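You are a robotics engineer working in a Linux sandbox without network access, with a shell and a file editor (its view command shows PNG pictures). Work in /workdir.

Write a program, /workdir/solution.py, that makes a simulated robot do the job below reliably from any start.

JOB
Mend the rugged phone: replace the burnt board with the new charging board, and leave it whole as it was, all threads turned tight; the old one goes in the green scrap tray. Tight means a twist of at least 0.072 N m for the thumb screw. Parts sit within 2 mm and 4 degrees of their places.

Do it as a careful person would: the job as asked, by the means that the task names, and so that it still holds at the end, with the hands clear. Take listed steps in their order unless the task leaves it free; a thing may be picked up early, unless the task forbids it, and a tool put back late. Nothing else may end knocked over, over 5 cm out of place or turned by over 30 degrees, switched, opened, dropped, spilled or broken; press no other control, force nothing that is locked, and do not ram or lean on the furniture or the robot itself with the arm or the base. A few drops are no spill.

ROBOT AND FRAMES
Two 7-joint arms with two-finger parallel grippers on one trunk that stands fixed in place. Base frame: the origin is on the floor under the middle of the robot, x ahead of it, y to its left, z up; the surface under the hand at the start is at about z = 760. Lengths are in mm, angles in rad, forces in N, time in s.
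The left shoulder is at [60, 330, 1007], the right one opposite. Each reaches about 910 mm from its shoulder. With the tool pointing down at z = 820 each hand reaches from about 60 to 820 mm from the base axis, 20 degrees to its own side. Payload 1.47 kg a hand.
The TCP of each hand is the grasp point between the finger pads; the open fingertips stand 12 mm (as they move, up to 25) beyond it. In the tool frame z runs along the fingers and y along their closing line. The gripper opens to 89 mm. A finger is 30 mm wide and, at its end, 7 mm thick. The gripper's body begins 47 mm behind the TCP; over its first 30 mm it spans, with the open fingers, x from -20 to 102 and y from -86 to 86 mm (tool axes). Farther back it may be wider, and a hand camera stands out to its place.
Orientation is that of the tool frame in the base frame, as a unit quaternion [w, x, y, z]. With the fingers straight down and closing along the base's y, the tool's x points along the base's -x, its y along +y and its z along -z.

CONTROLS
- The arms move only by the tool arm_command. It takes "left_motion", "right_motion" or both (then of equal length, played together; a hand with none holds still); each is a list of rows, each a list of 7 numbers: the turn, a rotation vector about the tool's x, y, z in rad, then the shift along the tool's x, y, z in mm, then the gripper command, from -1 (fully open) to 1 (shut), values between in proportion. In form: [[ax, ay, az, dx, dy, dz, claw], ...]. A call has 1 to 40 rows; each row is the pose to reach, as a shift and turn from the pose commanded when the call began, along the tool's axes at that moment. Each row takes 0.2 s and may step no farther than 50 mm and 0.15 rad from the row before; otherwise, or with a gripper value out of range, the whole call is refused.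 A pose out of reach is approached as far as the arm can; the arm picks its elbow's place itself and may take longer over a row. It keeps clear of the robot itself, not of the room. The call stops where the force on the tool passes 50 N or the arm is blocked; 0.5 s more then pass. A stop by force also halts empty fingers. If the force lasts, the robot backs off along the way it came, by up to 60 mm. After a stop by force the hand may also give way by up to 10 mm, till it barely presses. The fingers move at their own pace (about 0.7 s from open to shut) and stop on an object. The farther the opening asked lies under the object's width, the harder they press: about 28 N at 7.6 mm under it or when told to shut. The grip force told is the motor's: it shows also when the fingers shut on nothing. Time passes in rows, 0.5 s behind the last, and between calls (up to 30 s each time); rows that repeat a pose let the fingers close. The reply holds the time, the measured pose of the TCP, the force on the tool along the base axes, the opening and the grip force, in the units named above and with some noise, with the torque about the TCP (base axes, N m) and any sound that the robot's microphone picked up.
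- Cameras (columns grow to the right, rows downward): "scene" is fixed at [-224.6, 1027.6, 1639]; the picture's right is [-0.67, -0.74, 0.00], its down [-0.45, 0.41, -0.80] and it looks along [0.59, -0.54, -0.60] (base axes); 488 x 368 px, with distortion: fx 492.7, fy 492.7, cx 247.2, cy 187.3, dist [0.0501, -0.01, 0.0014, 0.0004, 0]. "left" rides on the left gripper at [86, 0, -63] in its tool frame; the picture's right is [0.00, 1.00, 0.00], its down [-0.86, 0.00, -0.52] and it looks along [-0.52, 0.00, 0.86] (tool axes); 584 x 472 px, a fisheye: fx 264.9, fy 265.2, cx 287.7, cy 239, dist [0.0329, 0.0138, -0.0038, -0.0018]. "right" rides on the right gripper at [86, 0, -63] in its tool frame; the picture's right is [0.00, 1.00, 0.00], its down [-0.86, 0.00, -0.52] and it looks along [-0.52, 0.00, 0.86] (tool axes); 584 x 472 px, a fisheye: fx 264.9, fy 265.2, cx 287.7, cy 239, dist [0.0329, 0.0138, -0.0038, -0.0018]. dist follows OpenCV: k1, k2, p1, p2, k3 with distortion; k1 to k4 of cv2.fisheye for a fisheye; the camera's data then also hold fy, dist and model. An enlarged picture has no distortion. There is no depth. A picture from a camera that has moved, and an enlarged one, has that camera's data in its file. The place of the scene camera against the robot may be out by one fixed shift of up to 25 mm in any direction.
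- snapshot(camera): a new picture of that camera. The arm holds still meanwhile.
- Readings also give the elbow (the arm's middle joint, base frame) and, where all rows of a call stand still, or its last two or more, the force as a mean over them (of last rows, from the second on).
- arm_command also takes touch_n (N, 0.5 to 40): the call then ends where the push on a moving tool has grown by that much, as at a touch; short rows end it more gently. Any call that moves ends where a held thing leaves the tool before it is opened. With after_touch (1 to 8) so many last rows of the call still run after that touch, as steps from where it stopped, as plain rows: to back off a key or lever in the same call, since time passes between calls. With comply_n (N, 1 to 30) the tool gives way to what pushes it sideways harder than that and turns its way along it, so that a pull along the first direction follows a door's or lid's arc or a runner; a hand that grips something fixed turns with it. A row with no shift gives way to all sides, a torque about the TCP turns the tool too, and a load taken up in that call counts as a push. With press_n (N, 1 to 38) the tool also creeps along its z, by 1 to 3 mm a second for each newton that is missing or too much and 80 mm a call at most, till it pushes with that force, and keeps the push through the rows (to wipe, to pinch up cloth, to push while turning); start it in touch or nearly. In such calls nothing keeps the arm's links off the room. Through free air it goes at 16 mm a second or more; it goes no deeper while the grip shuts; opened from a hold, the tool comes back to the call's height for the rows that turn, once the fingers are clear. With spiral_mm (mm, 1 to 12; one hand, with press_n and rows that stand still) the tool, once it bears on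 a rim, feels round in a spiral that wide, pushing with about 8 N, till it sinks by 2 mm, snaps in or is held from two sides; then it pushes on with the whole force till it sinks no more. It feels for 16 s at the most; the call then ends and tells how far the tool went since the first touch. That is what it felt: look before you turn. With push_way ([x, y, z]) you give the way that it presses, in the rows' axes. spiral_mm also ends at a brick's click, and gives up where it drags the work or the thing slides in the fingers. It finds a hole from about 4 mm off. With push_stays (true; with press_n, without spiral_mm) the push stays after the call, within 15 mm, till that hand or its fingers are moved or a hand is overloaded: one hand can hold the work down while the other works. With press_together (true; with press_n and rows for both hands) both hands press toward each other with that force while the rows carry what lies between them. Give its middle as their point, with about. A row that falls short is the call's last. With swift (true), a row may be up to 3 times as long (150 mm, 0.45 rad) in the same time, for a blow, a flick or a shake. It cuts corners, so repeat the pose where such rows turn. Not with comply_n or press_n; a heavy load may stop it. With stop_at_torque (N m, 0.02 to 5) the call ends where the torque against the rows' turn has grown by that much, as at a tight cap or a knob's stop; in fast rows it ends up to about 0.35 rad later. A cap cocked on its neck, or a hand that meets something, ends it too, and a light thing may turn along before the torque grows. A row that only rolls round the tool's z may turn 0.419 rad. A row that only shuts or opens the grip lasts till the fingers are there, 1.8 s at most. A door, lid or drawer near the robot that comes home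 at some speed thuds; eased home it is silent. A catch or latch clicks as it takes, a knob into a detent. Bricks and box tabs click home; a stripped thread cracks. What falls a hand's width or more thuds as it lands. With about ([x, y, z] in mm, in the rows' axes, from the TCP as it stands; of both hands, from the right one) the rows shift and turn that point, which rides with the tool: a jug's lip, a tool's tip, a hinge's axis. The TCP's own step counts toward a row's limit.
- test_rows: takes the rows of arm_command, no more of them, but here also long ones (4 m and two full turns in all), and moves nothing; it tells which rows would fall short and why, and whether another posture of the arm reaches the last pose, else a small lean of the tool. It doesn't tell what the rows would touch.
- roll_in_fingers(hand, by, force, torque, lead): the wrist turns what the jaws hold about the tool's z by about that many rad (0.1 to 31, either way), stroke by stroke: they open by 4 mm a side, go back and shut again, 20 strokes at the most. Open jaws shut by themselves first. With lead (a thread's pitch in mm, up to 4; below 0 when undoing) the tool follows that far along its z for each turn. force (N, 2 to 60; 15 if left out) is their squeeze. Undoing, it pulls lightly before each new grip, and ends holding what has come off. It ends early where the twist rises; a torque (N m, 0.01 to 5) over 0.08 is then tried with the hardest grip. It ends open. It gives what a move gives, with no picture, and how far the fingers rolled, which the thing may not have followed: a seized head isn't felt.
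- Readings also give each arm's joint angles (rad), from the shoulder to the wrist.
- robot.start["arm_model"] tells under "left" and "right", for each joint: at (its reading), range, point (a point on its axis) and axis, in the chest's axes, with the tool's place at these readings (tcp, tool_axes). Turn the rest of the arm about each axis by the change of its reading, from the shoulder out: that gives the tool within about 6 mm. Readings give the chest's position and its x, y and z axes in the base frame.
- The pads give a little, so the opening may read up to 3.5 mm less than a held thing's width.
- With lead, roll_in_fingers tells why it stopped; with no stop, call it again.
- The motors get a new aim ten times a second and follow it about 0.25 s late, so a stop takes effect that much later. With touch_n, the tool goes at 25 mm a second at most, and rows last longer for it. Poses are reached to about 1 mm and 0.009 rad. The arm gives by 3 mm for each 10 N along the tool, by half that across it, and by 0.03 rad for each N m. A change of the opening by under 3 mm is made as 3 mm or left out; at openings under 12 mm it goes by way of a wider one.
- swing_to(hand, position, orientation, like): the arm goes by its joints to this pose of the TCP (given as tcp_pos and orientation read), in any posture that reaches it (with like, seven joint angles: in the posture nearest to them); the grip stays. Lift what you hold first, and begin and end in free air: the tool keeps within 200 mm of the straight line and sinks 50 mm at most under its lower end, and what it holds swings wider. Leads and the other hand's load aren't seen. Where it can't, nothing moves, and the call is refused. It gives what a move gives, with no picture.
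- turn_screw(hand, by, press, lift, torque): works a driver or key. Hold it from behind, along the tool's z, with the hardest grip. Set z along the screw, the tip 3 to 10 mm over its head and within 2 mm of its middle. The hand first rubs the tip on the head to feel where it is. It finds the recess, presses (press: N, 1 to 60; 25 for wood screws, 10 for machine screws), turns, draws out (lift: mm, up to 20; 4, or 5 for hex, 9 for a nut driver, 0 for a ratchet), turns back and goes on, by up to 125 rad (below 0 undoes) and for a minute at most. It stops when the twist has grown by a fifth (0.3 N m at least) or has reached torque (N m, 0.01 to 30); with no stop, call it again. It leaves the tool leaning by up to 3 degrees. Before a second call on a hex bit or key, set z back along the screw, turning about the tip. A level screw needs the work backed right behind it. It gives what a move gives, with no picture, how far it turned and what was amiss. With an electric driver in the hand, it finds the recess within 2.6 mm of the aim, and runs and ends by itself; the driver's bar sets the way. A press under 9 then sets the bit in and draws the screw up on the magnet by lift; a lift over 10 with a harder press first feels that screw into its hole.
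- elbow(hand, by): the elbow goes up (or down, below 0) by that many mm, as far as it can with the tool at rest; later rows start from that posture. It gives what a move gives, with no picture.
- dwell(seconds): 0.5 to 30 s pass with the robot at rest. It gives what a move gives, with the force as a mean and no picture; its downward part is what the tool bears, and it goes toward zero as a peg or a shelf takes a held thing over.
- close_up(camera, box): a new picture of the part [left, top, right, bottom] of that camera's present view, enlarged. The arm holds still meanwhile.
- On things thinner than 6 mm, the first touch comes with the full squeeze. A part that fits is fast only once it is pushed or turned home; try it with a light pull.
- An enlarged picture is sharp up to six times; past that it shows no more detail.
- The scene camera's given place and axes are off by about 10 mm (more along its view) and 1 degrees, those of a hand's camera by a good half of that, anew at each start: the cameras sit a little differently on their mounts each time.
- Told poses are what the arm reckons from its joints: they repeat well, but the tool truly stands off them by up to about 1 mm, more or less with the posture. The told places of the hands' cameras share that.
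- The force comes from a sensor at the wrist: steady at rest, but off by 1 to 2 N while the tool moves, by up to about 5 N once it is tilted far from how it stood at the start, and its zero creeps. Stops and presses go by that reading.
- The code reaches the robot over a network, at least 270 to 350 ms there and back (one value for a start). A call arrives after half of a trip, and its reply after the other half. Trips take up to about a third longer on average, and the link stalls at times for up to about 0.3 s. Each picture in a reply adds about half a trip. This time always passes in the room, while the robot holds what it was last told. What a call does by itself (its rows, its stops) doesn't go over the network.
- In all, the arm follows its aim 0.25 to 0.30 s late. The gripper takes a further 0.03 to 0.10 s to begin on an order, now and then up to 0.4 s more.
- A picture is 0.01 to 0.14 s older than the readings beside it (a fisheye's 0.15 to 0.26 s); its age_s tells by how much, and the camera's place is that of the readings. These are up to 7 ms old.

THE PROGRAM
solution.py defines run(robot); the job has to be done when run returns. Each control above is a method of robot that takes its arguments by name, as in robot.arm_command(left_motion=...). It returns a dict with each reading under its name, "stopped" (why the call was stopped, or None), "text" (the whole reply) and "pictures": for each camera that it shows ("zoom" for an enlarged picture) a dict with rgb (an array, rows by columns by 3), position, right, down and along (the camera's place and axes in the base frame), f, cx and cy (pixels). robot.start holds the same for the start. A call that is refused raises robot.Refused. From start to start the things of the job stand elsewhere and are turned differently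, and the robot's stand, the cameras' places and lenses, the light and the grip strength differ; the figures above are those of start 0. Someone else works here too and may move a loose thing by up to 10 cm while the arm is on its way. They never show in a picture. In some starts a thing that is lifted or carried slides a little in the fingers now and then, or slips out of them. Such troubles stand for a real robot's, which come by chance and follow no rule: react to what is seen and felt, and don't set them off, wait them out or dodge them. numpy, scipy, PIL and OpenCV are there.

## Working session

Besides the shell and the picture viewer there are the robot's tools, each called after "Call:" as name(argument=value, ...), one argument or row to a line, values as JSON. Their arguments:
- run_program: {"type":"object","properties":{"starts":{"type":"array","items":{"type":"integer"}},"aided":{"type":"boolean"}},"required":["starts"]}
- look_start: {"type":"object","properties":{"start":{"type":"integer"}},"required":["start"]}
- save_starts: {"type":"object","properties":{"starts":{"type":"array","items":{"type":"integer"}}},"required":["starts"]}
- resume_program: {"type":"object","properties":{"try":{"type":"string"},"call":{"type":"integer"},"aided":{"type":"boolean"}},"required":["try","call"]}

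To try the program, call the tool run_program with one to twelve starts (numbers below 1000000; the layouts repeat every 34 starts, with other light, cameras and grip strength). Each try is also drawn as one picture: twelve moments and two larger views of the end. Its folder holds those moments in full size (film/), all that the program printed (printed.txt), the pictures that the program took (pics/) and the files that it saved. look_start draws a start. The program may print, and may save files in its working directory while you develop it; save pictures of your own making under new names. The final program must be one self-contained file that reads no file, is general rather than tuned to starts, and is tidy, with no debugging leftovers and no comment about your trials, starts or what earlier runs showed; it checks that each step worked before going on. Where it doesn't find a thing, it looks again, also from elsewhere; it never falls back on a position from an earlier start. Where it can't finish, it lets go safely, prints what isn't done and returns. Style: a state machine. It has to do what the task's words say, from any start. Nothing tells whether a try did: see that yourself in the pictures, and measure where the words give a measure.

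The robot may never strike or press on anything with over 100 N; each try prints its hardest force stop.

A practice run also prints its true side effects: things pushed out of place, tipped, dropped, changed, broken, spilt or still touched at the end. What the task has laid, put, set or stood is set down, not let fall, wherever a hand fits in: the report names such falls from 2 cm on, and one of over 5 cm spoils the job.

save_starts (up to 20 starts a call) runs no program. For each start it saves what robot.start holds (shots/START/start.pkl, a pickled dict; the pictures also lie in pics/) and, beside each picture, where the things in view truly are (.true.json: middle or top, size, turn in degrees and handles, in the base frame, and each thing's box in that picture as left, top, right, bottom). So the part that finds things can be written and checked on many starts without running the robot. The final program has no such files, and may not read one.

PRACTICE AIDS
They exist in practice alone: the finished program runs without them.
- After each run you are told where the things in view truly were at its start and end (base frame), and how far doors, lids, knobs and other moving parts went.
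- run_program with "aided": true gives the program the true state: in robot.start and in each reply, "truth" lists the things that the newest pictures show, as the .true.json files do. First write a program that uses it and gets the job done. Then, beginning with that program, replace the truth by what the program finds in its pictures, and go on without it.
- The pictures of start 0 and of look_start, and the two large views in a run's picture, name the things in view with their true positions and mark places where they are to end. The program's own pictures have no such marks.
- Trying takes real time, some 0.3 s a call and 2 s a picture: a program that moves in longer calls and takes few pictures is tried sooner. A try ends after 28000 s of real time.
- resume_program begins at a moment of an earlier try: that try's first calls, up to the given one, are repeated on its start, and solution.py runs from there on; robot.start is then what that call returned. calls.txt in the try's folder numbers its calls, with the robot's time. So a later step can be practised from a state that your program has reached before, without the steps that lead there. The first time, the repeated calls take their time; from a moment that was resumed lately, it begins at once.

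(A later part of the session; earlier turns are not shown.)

Call:
run_program(
  starts=[107,109,112,118],
  aided=true,
)

```text
start 107: the program crashed; ended at 427 s after 197 calls; force stops 0; side effects: rp screw0 is still touched; picture: runs/032_start107/film.png
truly, at the start (base frame, mm): phone holder middle [561.0, -99.0, 769.0], turned -81.0 degrees; rugged phone middle [561.0, -99.0, 783.0], turned -81.0 degrees; charging board middle [715.0, 235.0, 774.0], turned -85.0 degrees; back shell middle [561.0, -99.0, 794.0], turned -81.0 degrees; thumb screw middle [549.0, -23.0, 797.0], turned -81.0 degrees; thumb screw middle [572.0, -176.0, 797.0], turned -81.0 degrees; green scrap tray top [559.0, 157.0, 764.0], turned -106.0 degrees; scrap tray middle [559.0, 157.0, 772.0], turned -106.0 degrees; red cloth middle [659.0, -418.0, 786.0], its own corners [[668.0, -339.0, 762.0], [680.0, -423.0, 775.0], [609.0, -487.0, 760.0], [589.0, -521.0, 812.0]], 22% lying open; screw dish middle [765.0, -275.0, 767.0], turned -90.0 degrees; spare part tray middle [712.0, 200.0, 767.0], turned -85.0 degrees
truly, at the end (base frame, mm): phone holder middle [561.0, -99.0, 769.0], turned -81.0 degrees; rugged phone middle [560.0, -99.0, 783.0], turned -81.0 degrees; charging board middle [715.0, 235.0, 774.0], turned -85.0 degrees; back shell middle [560.0, -99.0, 794.0], turned -81.0 degrees; thumb screw middle [554.0, -148.0, 850.0], turned 8.0 degrees; thumb screw middle [572.0, -175.0, 797.0], turned -81.0 degrees; green scrap tray top [559.0, 157.0, 764.0], turned -106.0 degrees; screw dish middle [765.0, -275.0, 767.0], turned -90.0 degrees; red cloth middle [659.0, -418.0, 786.0], its own corners [[668.0, -339.0, 762.0], [680.0, -423.0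, 775.0], [609.0, -487.0, 760.0], [589.0, -521.0, 812.0]], 22% lying open; scrap tray middle [559.0, 157.0, 772.0], turned -106.0 degrees; temperature dial middle [863.0, -378.0, 790.0], turned to 0.0 degrees (shut 0.0, open 120.0); spare part tray middle [712.0, 200.0, 767.0], turned -85.0 degrees; warming plate switch middle [872.0, -415.0, 791.0], turned to -12.0 degrees (shut -12.0, open 12.0)
truly, parts that move: charger switch turns from -12 (shut) to 12 (open) degrees: -12 at the start, -12 to -12 on the way, -12 at the end; warming plate switch turns from -12 (shut) to 12 (open) degrees: -12 at the start, -12 to -12 on the way, -12 at the end; battery clip turns from 0 (shut) to 100 (open) degrees: -0 at the start, -0 to -0 on the way, -0 at the end; temperature dial turns from 0 (shut) to 120 (open) degrees: 0 at the start, 0 to 0 on the way, 0 at the end; wallet flap turns from 178 (shut) to 0 (open) degrees: 0 at the start, 0 to 0 on the way, 0 at the end; tweezer leg turns from 0 (shut) to 3 (open) degrees: -0 at the start, -0 to -0 on the way, -0 at the end
Traceback (most recent call last):
  File "solution.py", line 1816, in run
    if 'experiment' in globals(): return experiment(job, spy)
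                                         ~~~~~~~~~~^^^^^^^^^^
  File "solution.py", line 1882, in experiment
    for where in ('any', 'red', 'red', 'shell', 'any'): shift(where)
                                                        ~~~~~^^^^^^^
  File "solution.py", line 1868, in shift
    job.carry(hand, goal); job.set_down(hand, tool, goal); look()
                           ~~~~~~~~~~~~^^^^^^^^^^^^^^^^^^
  File "solution.py", line 1681, in set_down
    raise Setback(f"there is no level footing for the {hand.load.name}")
<run_path>.Setback: there is no level footing for the upper thumb screw

start 109: the program crashed; ended at 450 s after 215 calls; force stops 0; side effects: none; picture: runs/032_start109/film.png
truly, at the start (base frame, mm): phone holder middle [674.0, -201.0, 769.0], turned -104.0 degrees; rugged phone middle [674.0, -201.0, 783.0], turned -104.0 degrees; charging board middle [855.0, 142.0, 774.0], turned -83.0 degrees; back shell middle [674.0, -201.0, 794.0], turned -104.0 degrees; thumb screw middle [693.0, -127.0, 797.0], turned -104.0 degrees; thumb screw middle [654.0, -276.0, 797.0], turned -104.0 degrees; green scrap tray top [699.0, 82.0, 764.0], turned -112.0 degrees
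truly, at the end (base frame, mm): phone holder middle [674.0, -201.0, 769.0], turned -104.0 degrees; rugged phone middle [674.0, -202.0, 783.0], turned -104.0 degrees; charging board middle [855.0, 142.0, 774.0], turned -83.0 degrees; back shell middle [674.0, -202.0, 794.0], turned -104.0 degrees; thumb screw middle [647.0, -243.0, 803.0], turned -30.0 degrees; thumb screw middle [655.0, -276.0, 797.0], turned -104.0 degrees; green scrap tray top [699.0, 82.0, 764.0], turned -112.0 degrees; red cloth middle [759.0, -468.0, 786.0], its own corners [[768.0, -389.0, 762.0], [780.0, -473.0, 775.0], [709.0, -537.0, 760.0], [689.0, -571.0, 812.0]], 22% lying open; screw dish middle [865.0, -325.0, 767.0], turned -90.0 degrees; scrap tray middle [699.0, 82.0, 772.0], turned -112.0 degrees; temperature dial middle [963.0, -428.0, 790.0], turned to 0.0 degrees (shut 0.0, open 120.0); warming plate switch middle [972.0, -465.0, 791.0], turned to -12.0 degrees (shut -12.0, open 12.0); spare part tray middle [854.0, 107.0, 767.0], turned -83.0 degrees
truly, parts that move: charger switch turns from -12 (shut) to 12 (open) degrees: -12 at the start, -12 to -12 on the way, -12 at the end; warming plate switch turns from -12 (shut) to 12 (open) degrees: -12 at the start, -12 to -12 on the way, -12 at the end; temperature dial turns from 0 (shut) to 120 (open) degrees: 0 at the start, 0 to 0 on the way, 0 at the end; wallet flap turns from 178 (shut) to 0 (open) degrees: 0 at the start, 0 to 0 on the way, 0 at the end; battery clip turns from 0 (shut) to 100 (open) degrees: -0 at the start, -0 to -0 on the way, -0 at the end
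Traceback (most recent call last):
  File "solution.py", line 1816, in run
    if 'experiment' in globals(): return experiment(job, spy)
                                         ~~~~~~~~~~^^^^^^^^^^
  File "solution.py", line 1882, in experiment
    for where in ('any', 'red', 'red', 'shell', 'any'): shift(where)
                                                        ~~~~~^^^^^^^
  File "solution.py", line 1859, in shift
    take(screw.grip._replace(pose=Pose((4, 0, screw.grip.pose.p[2]), pointing_down(np.pi))) if back else None)
    ~~~~^^^^^^^^^^^^^^^^^^^^^^^^^^^^^^^^^^^^^^^^^^^^^^^^^^^^^^^^^^^^^^^^^^^^^^^^^^^^^^^^^^^^^^^^^^^^^^^^^^^^^^
  File "solution.py", line 1856, in take
    hand.travel(job.backed_off(hand, screw, 0), CLEAR - 15); job.take(hand, screw); screw.grip = screw.stance.grip
                                                             ~~~~~~~~^^^^^^^^^^^^^
  File "solution.py", line 1566, in take
    raise Setback(f"the fingers met something beside the {part.name}")
<run_path>.Setback: the fingers met something beside the upper thumb screw

start 112: the program crashed; ended at 428 s after 198 calls; force stops 0; side effects: rp screw0 is still touched; picture: runs/032_start112/film.png
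truly, at the start (base frame, mm): phone holder middle [609.0, -161.0, 769.0], turned -124.0 degrees; rugged phone middle [609.0, -161.0, 783.0], turned -124.0 degrees; charging board middle [739.0, 104.0, 774.0], turned -93.0 degrees; back shell middle [609.0, -161.0, 794.0], turned -124.0 degrees; thumb screw middle [652.0, -97.0, 797.0], turned -124.0 degrees; thumb screw middle [566.0, -225.0, 797.0], turned -124.0 degrees; green scrap tray top [543.0, 42.0, 764.0], turned -90.0 degrees; scrap tray middle [543.0, 42.0, 772.0], turned -90.0 degrees
truly, at the end (base frame, mm): phone holder middle [609.0, -161.0, 769.0], turned -124.0 degrees; rugged phone middle [609.0, -161.0, 783.0], turned -124.0 degrees; charging board middle [739.0, 104.0, 774.0], turned -93.0 degrees; back shell middle [609.0, -161.0, 794.0], turned -124.0 degrees; thumb screw middle [570.0, -193.0, 854.0], turned 145.0 degrees; thumb screw middle [567.0, -225.0, 797.0], turned -124.0 degrees; green scrap tray top [543.0, 42.0, 764.0], turned -90.0 degrees; scrap tray middle [543.0, 42.0, 772.0], turned -90.0 degrees; screw dish middle [765.0, -375.0, 767.0], turned -90.0 degrees; spare part tray middle [732.0, 69.0, 767.0], turned -93.0 degrees; red cloth middle [659.0, -518.0, 786.0], its own corners [[668.0, -439.0, 762.0], [680.0, -523.0, 775.0], [609.0, -587.0, 760.0], [589.0, -621.0, 812.0]], 22% lying open; rugged phone leaflet middle [696.0, 422.0, 893.0], turned -98.0 degrees; temperature dial middle [863.0, -478.0, 790.0], turned to 0.0 degrees (shut 0.0, open 120.0); wallet flap middle [989.0, -105.0, 773.0], turned to 0.0 degrees (shut 178.0, open 0.0)
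truly, parts that move: charger switch turns from -12 (shut) to 12 (open) degrees: -12 at the start, -12 to -12 on the way, -12 at the end; temperature dial turns from 0 (shut) to 120 (open) degrees: 0 at the start, 0 to 0 on the way, 0 at the end; warming plate switch turns from -12 (shut) to 12 (open) degrees: -12 at the start, -12 to -12 on the way, -12 at the end; battery clip turns from 0 (shut) to 100 (open) degrees: -0 at the start, -0 to -0 on the way, -0 at the end; wallet flap turns from 178 (shut) to 0 (open) degrees: 0 at the start, 0 to 0 on the way, 0 at the end; tweezer leg turns from 0 (shut) to 3 (open) degrees: -0 at the start, -0 to -0 on the way, -0 at the end
Traceback (most recent call last):
  File "solution.py", line 1816, in run
    if 'experiment' in globals(): return experiment(job, spy)
                                         ~~~~~~~~~~^^^^^^^^^^
  File "solution.py", line 1882, in experiment
    for where in ('any', 'red', 'red', 'shell', 'any'): shift(where)
                                                        ~~~~~^^^^^^^
  File "solution.py", line 1868, in shift
    job.carry(hand, goal); job.set_down(hand, tool, goal); look()
                           ~~~~~~~~~~~~^^^^^^^^^^^^^^^^^^
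  File "solution.py", line 1681, in set_down
    raise Setback(f"there is no level footing for the {hand.load.name}")
<run_path>.Setback: there is no level footing for the upper thumb screw

start 118: the program crashed; ended at 208 s after 84 calls; force stops 0; side effects: rp screw0 is still touched; picture: runs/032_start118/film.png
truly, at the start (base frame, mm): phone holder middle [659.0, -143.0, 769.0], turned -47.0 degrees; rugged phone middle [659.0, -143.0, 783.0], turned -47.0 degrees; charging board middle [803.0, 119.0, 774.0], turned -71.0 degrees; back shell middle [659.0, -143.0, 794.0], turned -47.0 degrees; thumb screw middle [606.0, -87.0, 797.0], turned -47.0 degrees; thumb screw middle [711.0, -199.0, 797.0], turned -47.0 degrees; green scrap tray top [618.0, 60.0, 764.0], turned 21.0 degrees; scrap tray middle [618.0, 60.0, 772.0], turned 21.0 degrees
truly, at the end (base frame, mm): phone holder middle [659.0, -143.0, 769.0], turned -47.0 degrees; rugged phone middle [659.0, -143.0, 783.0], turned -47.0 degrees; charging board middle [803.0, 119.0, 774.0], turned -71.0 degrees; back shell middle [659.0, -143.0, 794.0], turned -47.0 degrees; thumb screw middle [710.0, -25.0, 824.0], turned 115.0 degrees; thumb screw middle [711.0, -199.0, 797.0], turned -47.0 degrees; green scrap tray top [618.0, 60.0, 764.0], turned 21.0 degrees; scrap tray middle [618.0, 60.0, 772.0], turned 21.0 degrees; spare part tray middle [809.0, 84.0, 767.0], turned -71.0 degrees; star bit middle [1012.0, 8.0, 776.0], turned -93.0 degrees; cross bit middle [1014.0, 16.0, 776.0], turned -93.0 degrees; flat bit middle [1013.0, 23.0, 776.0], turned -93.0 degrees; star bit middle [1013.0, 31.0, 776.0], turned -93.0 degrees; cross bit middle [1015.0, 38.0, 776.0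], turned -93.0 degrees; flat bit middle [1014.0, 46.0, 776.0], turned -93.0 degrees; screw dish middle [815.0, -325.0, 767.0], turned -90.0 degrees
truly, parts that move: charger switch turns from -12 (shut) to 12 (open) degrees: -12 at the start, -12 to -12 on the way, -12 at the end; warming plate switch turns from -12 (shut) to 12 (open) degrees: -12 at the start, -12 to -12 on the way, -12 at the end; temperature dial turns from 0 (shut) to 120 (open) degrees: 0 at the start, 0 to 0 on the way, 0 at the end; battery clip turns from 0 (shut) to 100 (open) degrees: -0 at the start, -0 to -0 on the way, -0 at the end; wallet flap turns from 178 (shut) to 0 (open) degrees: 0 at the start, 0 to 0 on the way, 0 at the end
Traceback (most recent call last):
  File "solution.py", line 1816, in run
    if 'experiment' in globals(): return experiment(job, spy)
                                         ~~~~~~~~~~^^^^^^^^^^
  File "solution.py", line 1880, in experiment
    look(); shift('red')
            ~~~~~^^^^^^^
  File "solution.py", line 1868, in shift
    job.carry(hand, goal); job.set_down(hand, tool, goal); look()
    ~~~~~~~~~^^^^^^^^^^^^
  File "solution.py", line 1603, in carry
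    self.carry_to(hand, goal @ hand.hold.inv())
    ~~~~~~~~~~~~~^^^^^^^^^^^^^^^^^^^^^^^^^^^^^^
  File "solution.py", line 1612, in carry_to
    hand.travel(target.at_height(height), height, pace=30)
    ~~~~~~~~~~~^^^^^^^^^^^^^^^^^^^^^^^^^^^^^^^^^^^^^^^^^^^
  File "solution.py", line 687, in travel
    return self.go(*corners, target, pace=pace)
           ~~~~~~~^^^^^^^^^^^^^^^^^^^^^^^^^^^^^
  File "solution.py", line 680, in go
    raise Setback(f"the {self.side} hand did not get there ({stopped})")
<run_path>.Setback: the right hand did not get there (it fell short)
```

```bash
cd /workdir; ls; wc -l src/*.py
```

```text
at.sh
bench_view.py
blib.py
build.py
dev.py
ed.py
ev.sh
lg.sh
mont.py
mounts.pkl
ortho_all.py
pics
pv.py
runs
shots
slides.py
solution.py
src
src_030
src_v1
start0
summ.py
t1.py
t10.py
t11.py
t12.py
t13.py
t2.py
t20.py
t21.py
t3.py
t30.py
t31.py
t32.py
t33.py
t33L.py
t34.py
t4.py
t40.py
t41.py
t42.py
t43.py
t44.py
t45.py
t5.py
t6.py
t7.py
t8.py
t9.py
v
vlib.py
x1.py
x2.py
x3.py
x4.py
x5.py
x6.py
x7.py
xa.py
xb.py
xc.py
xchaos.py
xd.py
xe.py
xf.py
xh.py
xlib.py
xs1.py
xs2.py
   16 src/00_head.py
  165 src/10_vision.py
  190 src/20_match.py
  200 src/30_parts.py
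  230 src/40_hand.py
  131 src/50_bench.py
  750 src/60_job.py
    2 src/90_run.py
 1684 total
```

```bash
cd /workdir; cat src/00_head.py src/10_vision.py src/20_match.py
```

```text
"""Replaces the burnt charging board of a rugged phone.

The left hand fetches the new board; the right hand opens the phone, swaps the boards and closes it again.
Every part is found in the hand cameras' pictures before it is taken and checked there after it is set down.
Lengths are in mm, angles in rad, forces in N.
"""
from collections import Counter, namedtuple
from enum import Enum
from itertools import combinations

import cv2
import numpy as np
from scipy import ndimage
from scipy.optimize import least_squares
from scipy.spatial.transform import Rotation

# ---------------------------------------------------------------- geometry

UP = np.array([0.0, 0.0, 1.0])
OPEN = 88.8


def tip_length(width):
    """How far the fingertips stand beyond the TCP at an opening."""
    return float(np.interp(width, (0, 14, 26, 40, 56, 72, OPEN), (24.5, 25.3, 25.3, 24.3, 22.1, 18.2, 12.2)))


def rot(axis, angle):
    return Rotation.from_euler(axis, angle).as_matrix()


def rotvec(v):
    return Rotation.from_rotvec(v).as_matrix()


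def pointing_down(yaw, lean=0.0):
    """Tool axes with the fingers down. A lean raises the camera's side and sends the fingertips towards it."""
    return rot("z", yaw) @ np.diag([-1.0, 1.0, -1.0]) @ rot("y", lean)


def wrap(angle):
    return (angle + np.pi) % (2 * np.pi) - np.pi


class Pose:
    """A rigid frame. `a @ b` chains two frames, `a(points)` maps points out of the frame."""

    def __init__(self, p=(0, 0, 0), R=None):
        self.p = np.array(p, float)
        self.R = np.eye(3) if R is None else np.array(R, float)

    @staticmethod
    def level(x, y, z, yaw=0.0):
        return Pose((x, y, z), rot("z", yaw))

    def __matmul__(self, other):
        return Pose(self(other.p), self.R @ other.R)

    def __call__(self, points):
        return np.asarray(points, float) @ self.R.T + self.p

    def inv(self):
        return Pose(-self.R.T @ self.p, self.R.T)

    def moved(self, shift):
        return Pose(self.p + shift, self.R)

    def at_height(self, z):
        return Pose((self.p[0], self.p[1], z), self.R)

    def level_frame(self):
        return Pose.level(*self.p, self.yaw)

    def nudged(self, six):
        """Shifted and turned along its own axes by [dx, dy, dz, rx, ry, rz]."""
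        return self @ Pose(six[:3], rotvec(six[3:]))

    @property
    def yaw(self):
        return float(np.arctan2(self.R[1, 0], self.R[0, 0]))

    @property
    def tilt(self):
        return float(np.arccos(np.clip(abs(self.R[2, 2]), 0, 1)))

    @property
    def turn(self):
        return Rotation.from_matrix(self.R).as_rotvec()

    @property
    def angle(self):
        return float(np.linalg.norm(self.turn))


def rectangle(x0, x1, y0, y1):
    return np.array([[x0, y0], [x1, y0], [x1, y1], [x0, y1]], float)


def chamfered(x0, x1, y0, y1, cut):
    return np.array([[x0, y0 + cut], [x0 + cut, y0], [x1 - cut, y0], [x1, y0 + cut],
                     [x1, y1 - cut], [x1 - cut, y1], [x0 + cut, y1], [x0, y1 - cut]], float)


def disc(x, y, radius, corners=20):
    a = np.arange(corners) * 2 * np.pi / corners
    return np.c_[x + radius * np.cos(a), y + radius * np.sin(a)]


def raised(outline, z):
    return np.c_[outline, np.full(len(outline), z)]


# ---------------------------------------------------------------- pictures

class View:
    """A picture and the camera that took it; `mount` corrects the camera's told place."""

    def __init__(self, picture, mount=None, tool=None, width=OPEN):
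        self.picture, self.tool, self.width = picture, tool, width
        self.rgb = np.asarray(picture["rgb"], np.float32)
        u, _, vt = np.linalg.svd(np.column_stack([picture[k] for k in ("right", "down", "along")]))
        self.told = Pose(picture["position"], u @ vt)
        self.camera = self.told @ (mount or Pose())

    def project(self, points, camera=None):
        x, y, z = np.atleast_2d((camera or self.camera).inv()(points)).T
        pic = self.picture
        if pic.get("model") == "fisheye":
            r = np.hypot(x, y) + 1e-9
            t = np.arctan2(r, z)
            scale = t * np.polyval([*pic["dist"][3::-1], 1], t * t) / r
        else:
            scale = 1 / np.maximum(z, 1e-3)
        return np.c_[pic["cx"] + pic["f"] * x * scale, pic["cy"] + pic.get("fy", pic["f"]) * y * scale]

    def inside(self, uv, margin=1):
        rows, columns = self.rgb.shape[:2]
        return ((uv[..., 0] >= margin) & (uv[..., 0] < columns - 1 - margin)
                & (uv[..., 1] >= margin) & (uv[..., 1] < rows - 1 - margin))

    def behind(self, frame, corners, points):
        """Which points a box covers that is given by two opposite corners in a frame."""
        eye = frame.inv()(self.camera.p)
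        hits = (np.array(corners)[:, None] - eye) / (frame.inv()(points) - eye + 1e-9)
        enter, leave = hits.min(0).max(1), hits.max(0).min(1)
        return (enter < leave) & (enter < 1)

    def hidden(self, points, margin=0.0):
        """Which points the hand's own fingers cover."""
        inner, outer, tip = self.width / 2 - 0.5 - margin, self.width / 2 + 14 + margin, tip_length(self.width) + 1
        return np.any([self.behind(self.tool, [[-16 - margin, side * inner, -50], [16 + margin, side * outer, tip + margin]],
                                   points) for side in (-1, 1)], axis=0)

    def pixels_per_mm(self, point):
        return self.picture["f"] / np.linalg.norm(point - self.camera.p)

    def plan(self, frame, half_x, half_y, step):
        return Plan(self, frame, half_x, half_y, step)


class Plan:
    """A view resampled onto the x-y plane of a frame: columns run along x, rows along y."""

    def __init__(self, view, frame, half_x, half_y, step):
        self.frame, self.step = frame, step
        self.middle = np.array([round(half_x / step), round(half_y / step)])
        columns, rows = np.meshgrid(np.arange(2 * self.middle[0] + 1), np.arange(2 * self.middle[1] + 1))
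        self.points = self.point(np.c_[columns.ravel(), rows.ravel()]).reshape(*rows.shape, 3)
        uv = view.project(self.points.reshape(-1, 3)).reshape(*rows.shape, 2).astype(np.float32)
        rgb = view.rgb
        blur = 0.4 * step * view.pixels_per_mm(frame.p)
        if blur > 0.5:
            rgb = cv2.GaussianBlur(rgb, (0, 0), blur)
        self.rgb = cv2.remap(rgb, uv[..., 0], uv[..., 1], cv2.INTER_LINEAR, borderMode=cv2.BORDER_REPLICATE)
        self.seen = view.inside(uv)

    def point(self, cells):
        return self.frame(raised((np.atleast_2d(cells) - self.middle) * self.step, 0))

    def cell(self, points):
        return np.atleast_2d(self.frame.inv()(points))[:, :2] / self.step + self.middle
# ---------------------------------------------------------------- matching patterns to pictures

class Patch:
    """A flat, evenly coloured area of a part. With `against`, its rim serves for exact fits."""

    def __init__(self, outline, z, colour, against=None):
        self.outline, self.z = np.asarray(outline, float), z
        self.colour = None if colour is None else np.array(colour, float)
        self.against = against


class Pattern:
    """What a part looks like from above, in its own frame."""

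    def __init__(self, patches, spacing):
        self.patches = patches
        points, normals, weights = [], [], []
        for patch in patches:
            if patch.against is None:
                continue
            weight = patch.colour - patch.against
            for a, b in zip(patch.outline, np.roll(patch.outline, -1, axis=0)):
                length = np.linalg.norm(b - a)
                count = max(1, int(length / spacing))
                for k in range(count):
                    points.append([*(a + (b - a) * (k + 1) / (count + 1)), patch.z])
                    normals.append([(b[1] - a[1]) / length, (a[0] - b[0]) / length, 0])
                    weights.append(weight / np.linalg.norm(weight))
        self.points, self.normals, self.weights = map(np.array, (points, normals, weights))
        self.radius = max(np.linalg.norm(patch.outline, axis=1).max() for patch in patches)

    def paint(self, yaw, step):
        """The pattern as a small picture and the mask of its known cells."""
        fine, half = 3, int(self.radius / step) + 2
        size = 2 * half + 1
        canvas = np.zeros((size * fine, size * fine, 4), np.float32)
        for patch in self.patches:
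            cells = (patch.outline @ rot("z", yaw)[:2, :2].T / step + half + 0.5) * fine - 0.5
            value = (0, 0, 0, 0) if patch.colour is None else (*patch.colour, 1)
            cv2.fillPoly(canvas, [np.round(cells * 16).astype(np.int32)], value, shift=4)
        canvas = cv2.resize(canvas, (size, size), interpolation=cv2.INTER_AREA)
        cover = cv2.GaussianBlur(canvas, (0, 0), 0.7)
        return cover[..., :3] / np.maximum(cover[..., 3:], 1e-3), (canvas[..., 3] > 0.9).astype(np.float32)


def search(view, pattern, frame, reach, turns, step, keep=3):
    """The likeliest poses of a pattern in a frame's plane, within `reach` of its origin, as (likeness, pose)."""
    half = reach + pattern.radius + 3 * step
    plan = view.plan(frame, half, half, step)
    image = plan.rgb - plan.rgb.mean()
    squares = (image ** 2).sum(2)
    best, best_turn = -1.0, 0.0
    for turn in turns:
        colours, mask = pattern.paint(turn, step)
        cells = mask.sum()
        template = (colours - (colours * mask[..., None]).sum() / (3 * cells)) * mask[..., None]
        product = cv2.matchTemplate(image, template.astype(np.float32), cv2.TM_CCORR)
        total = cv2.matchTemplate(image.sum(2), mask, cv2.TM_CCORR)
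        spread = cv2.matchTemplate(squares, mask, cv2.TM_CCORR) - total ** 2 / (3 * cells)
        likeness = product / np.sqrt((np.maximum(spread, 0) + 200 * cells) * (template ** 2).sum())
        best_turn = np.where(likeness > best, turn, best_turn)
        best = np.maximum(best, likeness)
    rim = (image.shape[0] - best.shape[0]) // 2
    best = np.where(plan.seen[rim:-rim, rim:-rim], best, -1)
    return [(likeness, Pose(plan.point(np.add(cell, rim))[0], frame.R @ rot("z", best_turn[cell[::-1]])))
            for likeness, cell in peaks(best, keep, max(2, 0.12 * reach / step))]


def search_discs(view, radius, frame, reach, keep=1):
    """The likeliest poses of a mirroring disc, as (likeness, pose). Only its rim and its evenness tell."""
    step = max(0.15, reach / 150)
    blur, cells = max(0.8, 0.2 / step), radius / step
    plan = view.plan(frame, reach + radius + 2, reach + radius + 2, step)
    down, across = np.gradient(cv2.GaussianBlur(np.log(plan.rgb + 30), (0, 0), blur), axis=(0, 1))

    def strength(slope):
        size = blur * np.linalg.norm(slope, axis=2)
        return size / (size + 0.04)

    rim = np.mean([ndimage.shift(strength(x * across + y * down), (-y * cells, -x * cells), order=1)
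                   for x, y in disc(0, 0, 1, 32)], axis=0)
    inner = cv2.getStructuringElement(cv2.MORPH_ELLIPSE, (2 * int(cells - 2.5 * blur - 0.2 / step) + 1,) * 2)
    likeness = rim - cv2.filter2D(strength(np.hypot(across, down)), -1, inner / inner.sum())
    likeness[~plan.seen | (np.linalg.norm(plan.points - frame.p, axis=2) > reach)] = -1
    return [(value, Pose(plan.point(cell)[0], frame.R)) for value, cell in peaks(likeness, keep, cells)]


def peaks(scores, count, apart):
    """The highest scores and their (column, row), some cells apart."""
    scores = scores.astype(np.float32)
    for _ in range(count):
        _, score, _, cell = cv2.minMaxLoc(scores)
        yield score, cell
        cv2.circle(scores, cell, int(apart), -1, -1)


class Edges:
    """Where a pattern's rims truly lie in a view, sought within `reach` mm of where a pose puts them."""

    def __init__(self, view, pattern, pose, reach, camera=None):
        world = pose(pattern.points)
        normals = pattern.normals @ pose.R.T
        uv = view.project(world, camera)
        along = view.project(world + np.cross(pose.R[:, 2], normals), camera) - uv
        along /= np.linalg.norm(along, axis=1, keepdims=True) + 1e-9
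        across = np.c_[-along[:, 1], along[:, 0]]
        scale = ((view.project(world + normals, camera) - uv) * across).sum(1)
        across *= np.sign(scale)[:, None]
        scale = np.maximum(np.abs(scale), 1e-3)
        span = int(2 * np.clip(reach * np.median(scale), 2, 40)) + 6
        offsets = 0.5 * np.arange(-span, span + 1)
        profile = 0
        for side in (-1.0, 0.0, 1.0):
            at = (uv + side * along)[:, None] + offsets[:, None] * across[:, None]
            at = at.astype(np.float32)
            colours = cv2.remap(view.rgb, at[..., 0], at[..., 1], cv2.INTER_CUBIC)
            profile = profile + (colours * pattern.weights[:, None]).sum(2) / 3
        fall = -2 * ndimage.gaussian_filter1d(profile, 2.0, axis=1, order=1)
        rows = np.arange(len(uv))
        peak = 5 + np.argmax((fall * (1 - 0.4 * (offsets / offsets[-1]) ** 2))[:, 5:-5], axis=1)
        before, here, after = (fall[rows, peak + k] for k in (-1, 0, 1))
        shift = np.clip((after - before) / np.maximum(2 * (2 * here - before - after), 1e-6), -1, 1)
        self.visible = view.inside(uv, 4) & ~view.hidden(world)
        strong = (here > 3.0) & (here >= before - 0.05 * here) & (here >= after - 0.05 * here)
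        self.used = self.visible & strong
        self.view, self.points = view, pattern.points[self.used]
        self.across, self.scale = across[self.used], scale[self.used]
        self.pixels = (uv + (offsets[peak] + 0.5 * shift)[:, None] * across)[self.used]

    def misses(self, pose, camera=None):
        """How far, in mm, each rim point lies from the edge found for it."""
        if not len(self.points):
            return np.zeros(0)
        return ((self.view.project(pose(self.points), camera) - self.pixels) * self.across).sum(1) / self.scale

    def hits(self, pose):
        return (np.abs(self.misses(pose)) < np.maximum(0.3, 0.8 / self.scale)).sum()


def robust(misses, scale):
    return np.sign(misses) * np.sqrt(np.log1p((misses / scale) ** 2))


LEVEL = (30, 30, 0.01, 1e-4, 1e-4, 0.5)
FREE = (30, 30, 30, 0.5, 0.5, 0.5)
HELD = (30, 30, 30, 0.02, 0.5, 0.1)
FIXED = (0.01, 0.01, 0.01, 1e-4, 1e-4, 1e-4)


def fit(views, pattern, pose, doubt=LEVEL, reaches=(2.5, 1.2, 0.6)):
    """Refines a pose on the edges in some views, and tells which share of the rims then agrees with them.

    `doubt` is how far each of the pose's six numbers may be off.
    """
    doubt, six = np.array(doubt, float), np.zeros(6)
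    for reach in reaches:
        edges = [Edges(view, pattern, pose.nudged(six * doubt), reach) for view in views]

        def errors(x):
            trial = pose.nudged(x * doubt)
            return np.concatenate([robust(e.misses(trial), 0.25 * reach) for e in edges] + [x])

        six = least_squares(errors, six, x_scale="jac", max_nfev=25).x
    pose = pose.nudged(six * doubt)
    expected = max(sum(e.visible.sum() for e in edges), 0.27 * len(pattern.points))
    return pose, sum(e.hits(pose) for e in edges) / expected


def solve_mount(sightings, pattern, pose, pose_doubt):
    """How a hand's camera truly sits, and where the pattern is, from (view, fitted pose) pairs."""
    doubt = np.r_[[6, 6, 6, 0.012, 0.012, 0.012], pose_doubt]
    edges = [Edges(view, pattern, seen, 0.6) for view, seen in sightings]
    targets = [view.camera.inv()(seen(pattern.points[::12])) for view, seen in sightings]

    def unpack(x):
        x = x * doubt
        return Pose(x[:3], rotvec(x[3:6])), pose.nudged(x[6:])

    def rough(x):
        mount, trial = unpack(x)
        return np.concatenate([((view.told @ mount).inv()(trial(pattern.points[::12])) - target).ravel()
                               for (view, _), target in zip(sightings, targets)] + [x])

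    def exact(x):
        mount, trial = unpack(x)
        return np.concatenate([robust(e.misses(trial, e.view.told @ mount), 0.4) for e in edges] + [x])

    x = least_squares(exact, least_squares(rough, np.zeros(12)).x, x_scale="jac", max_nfev=40).x
    mount, pose = unpack(x)
    return mount, pose, max(np.median(np.abs(e.misses(pose, e.view.told @ mount))) for e in edges)
```

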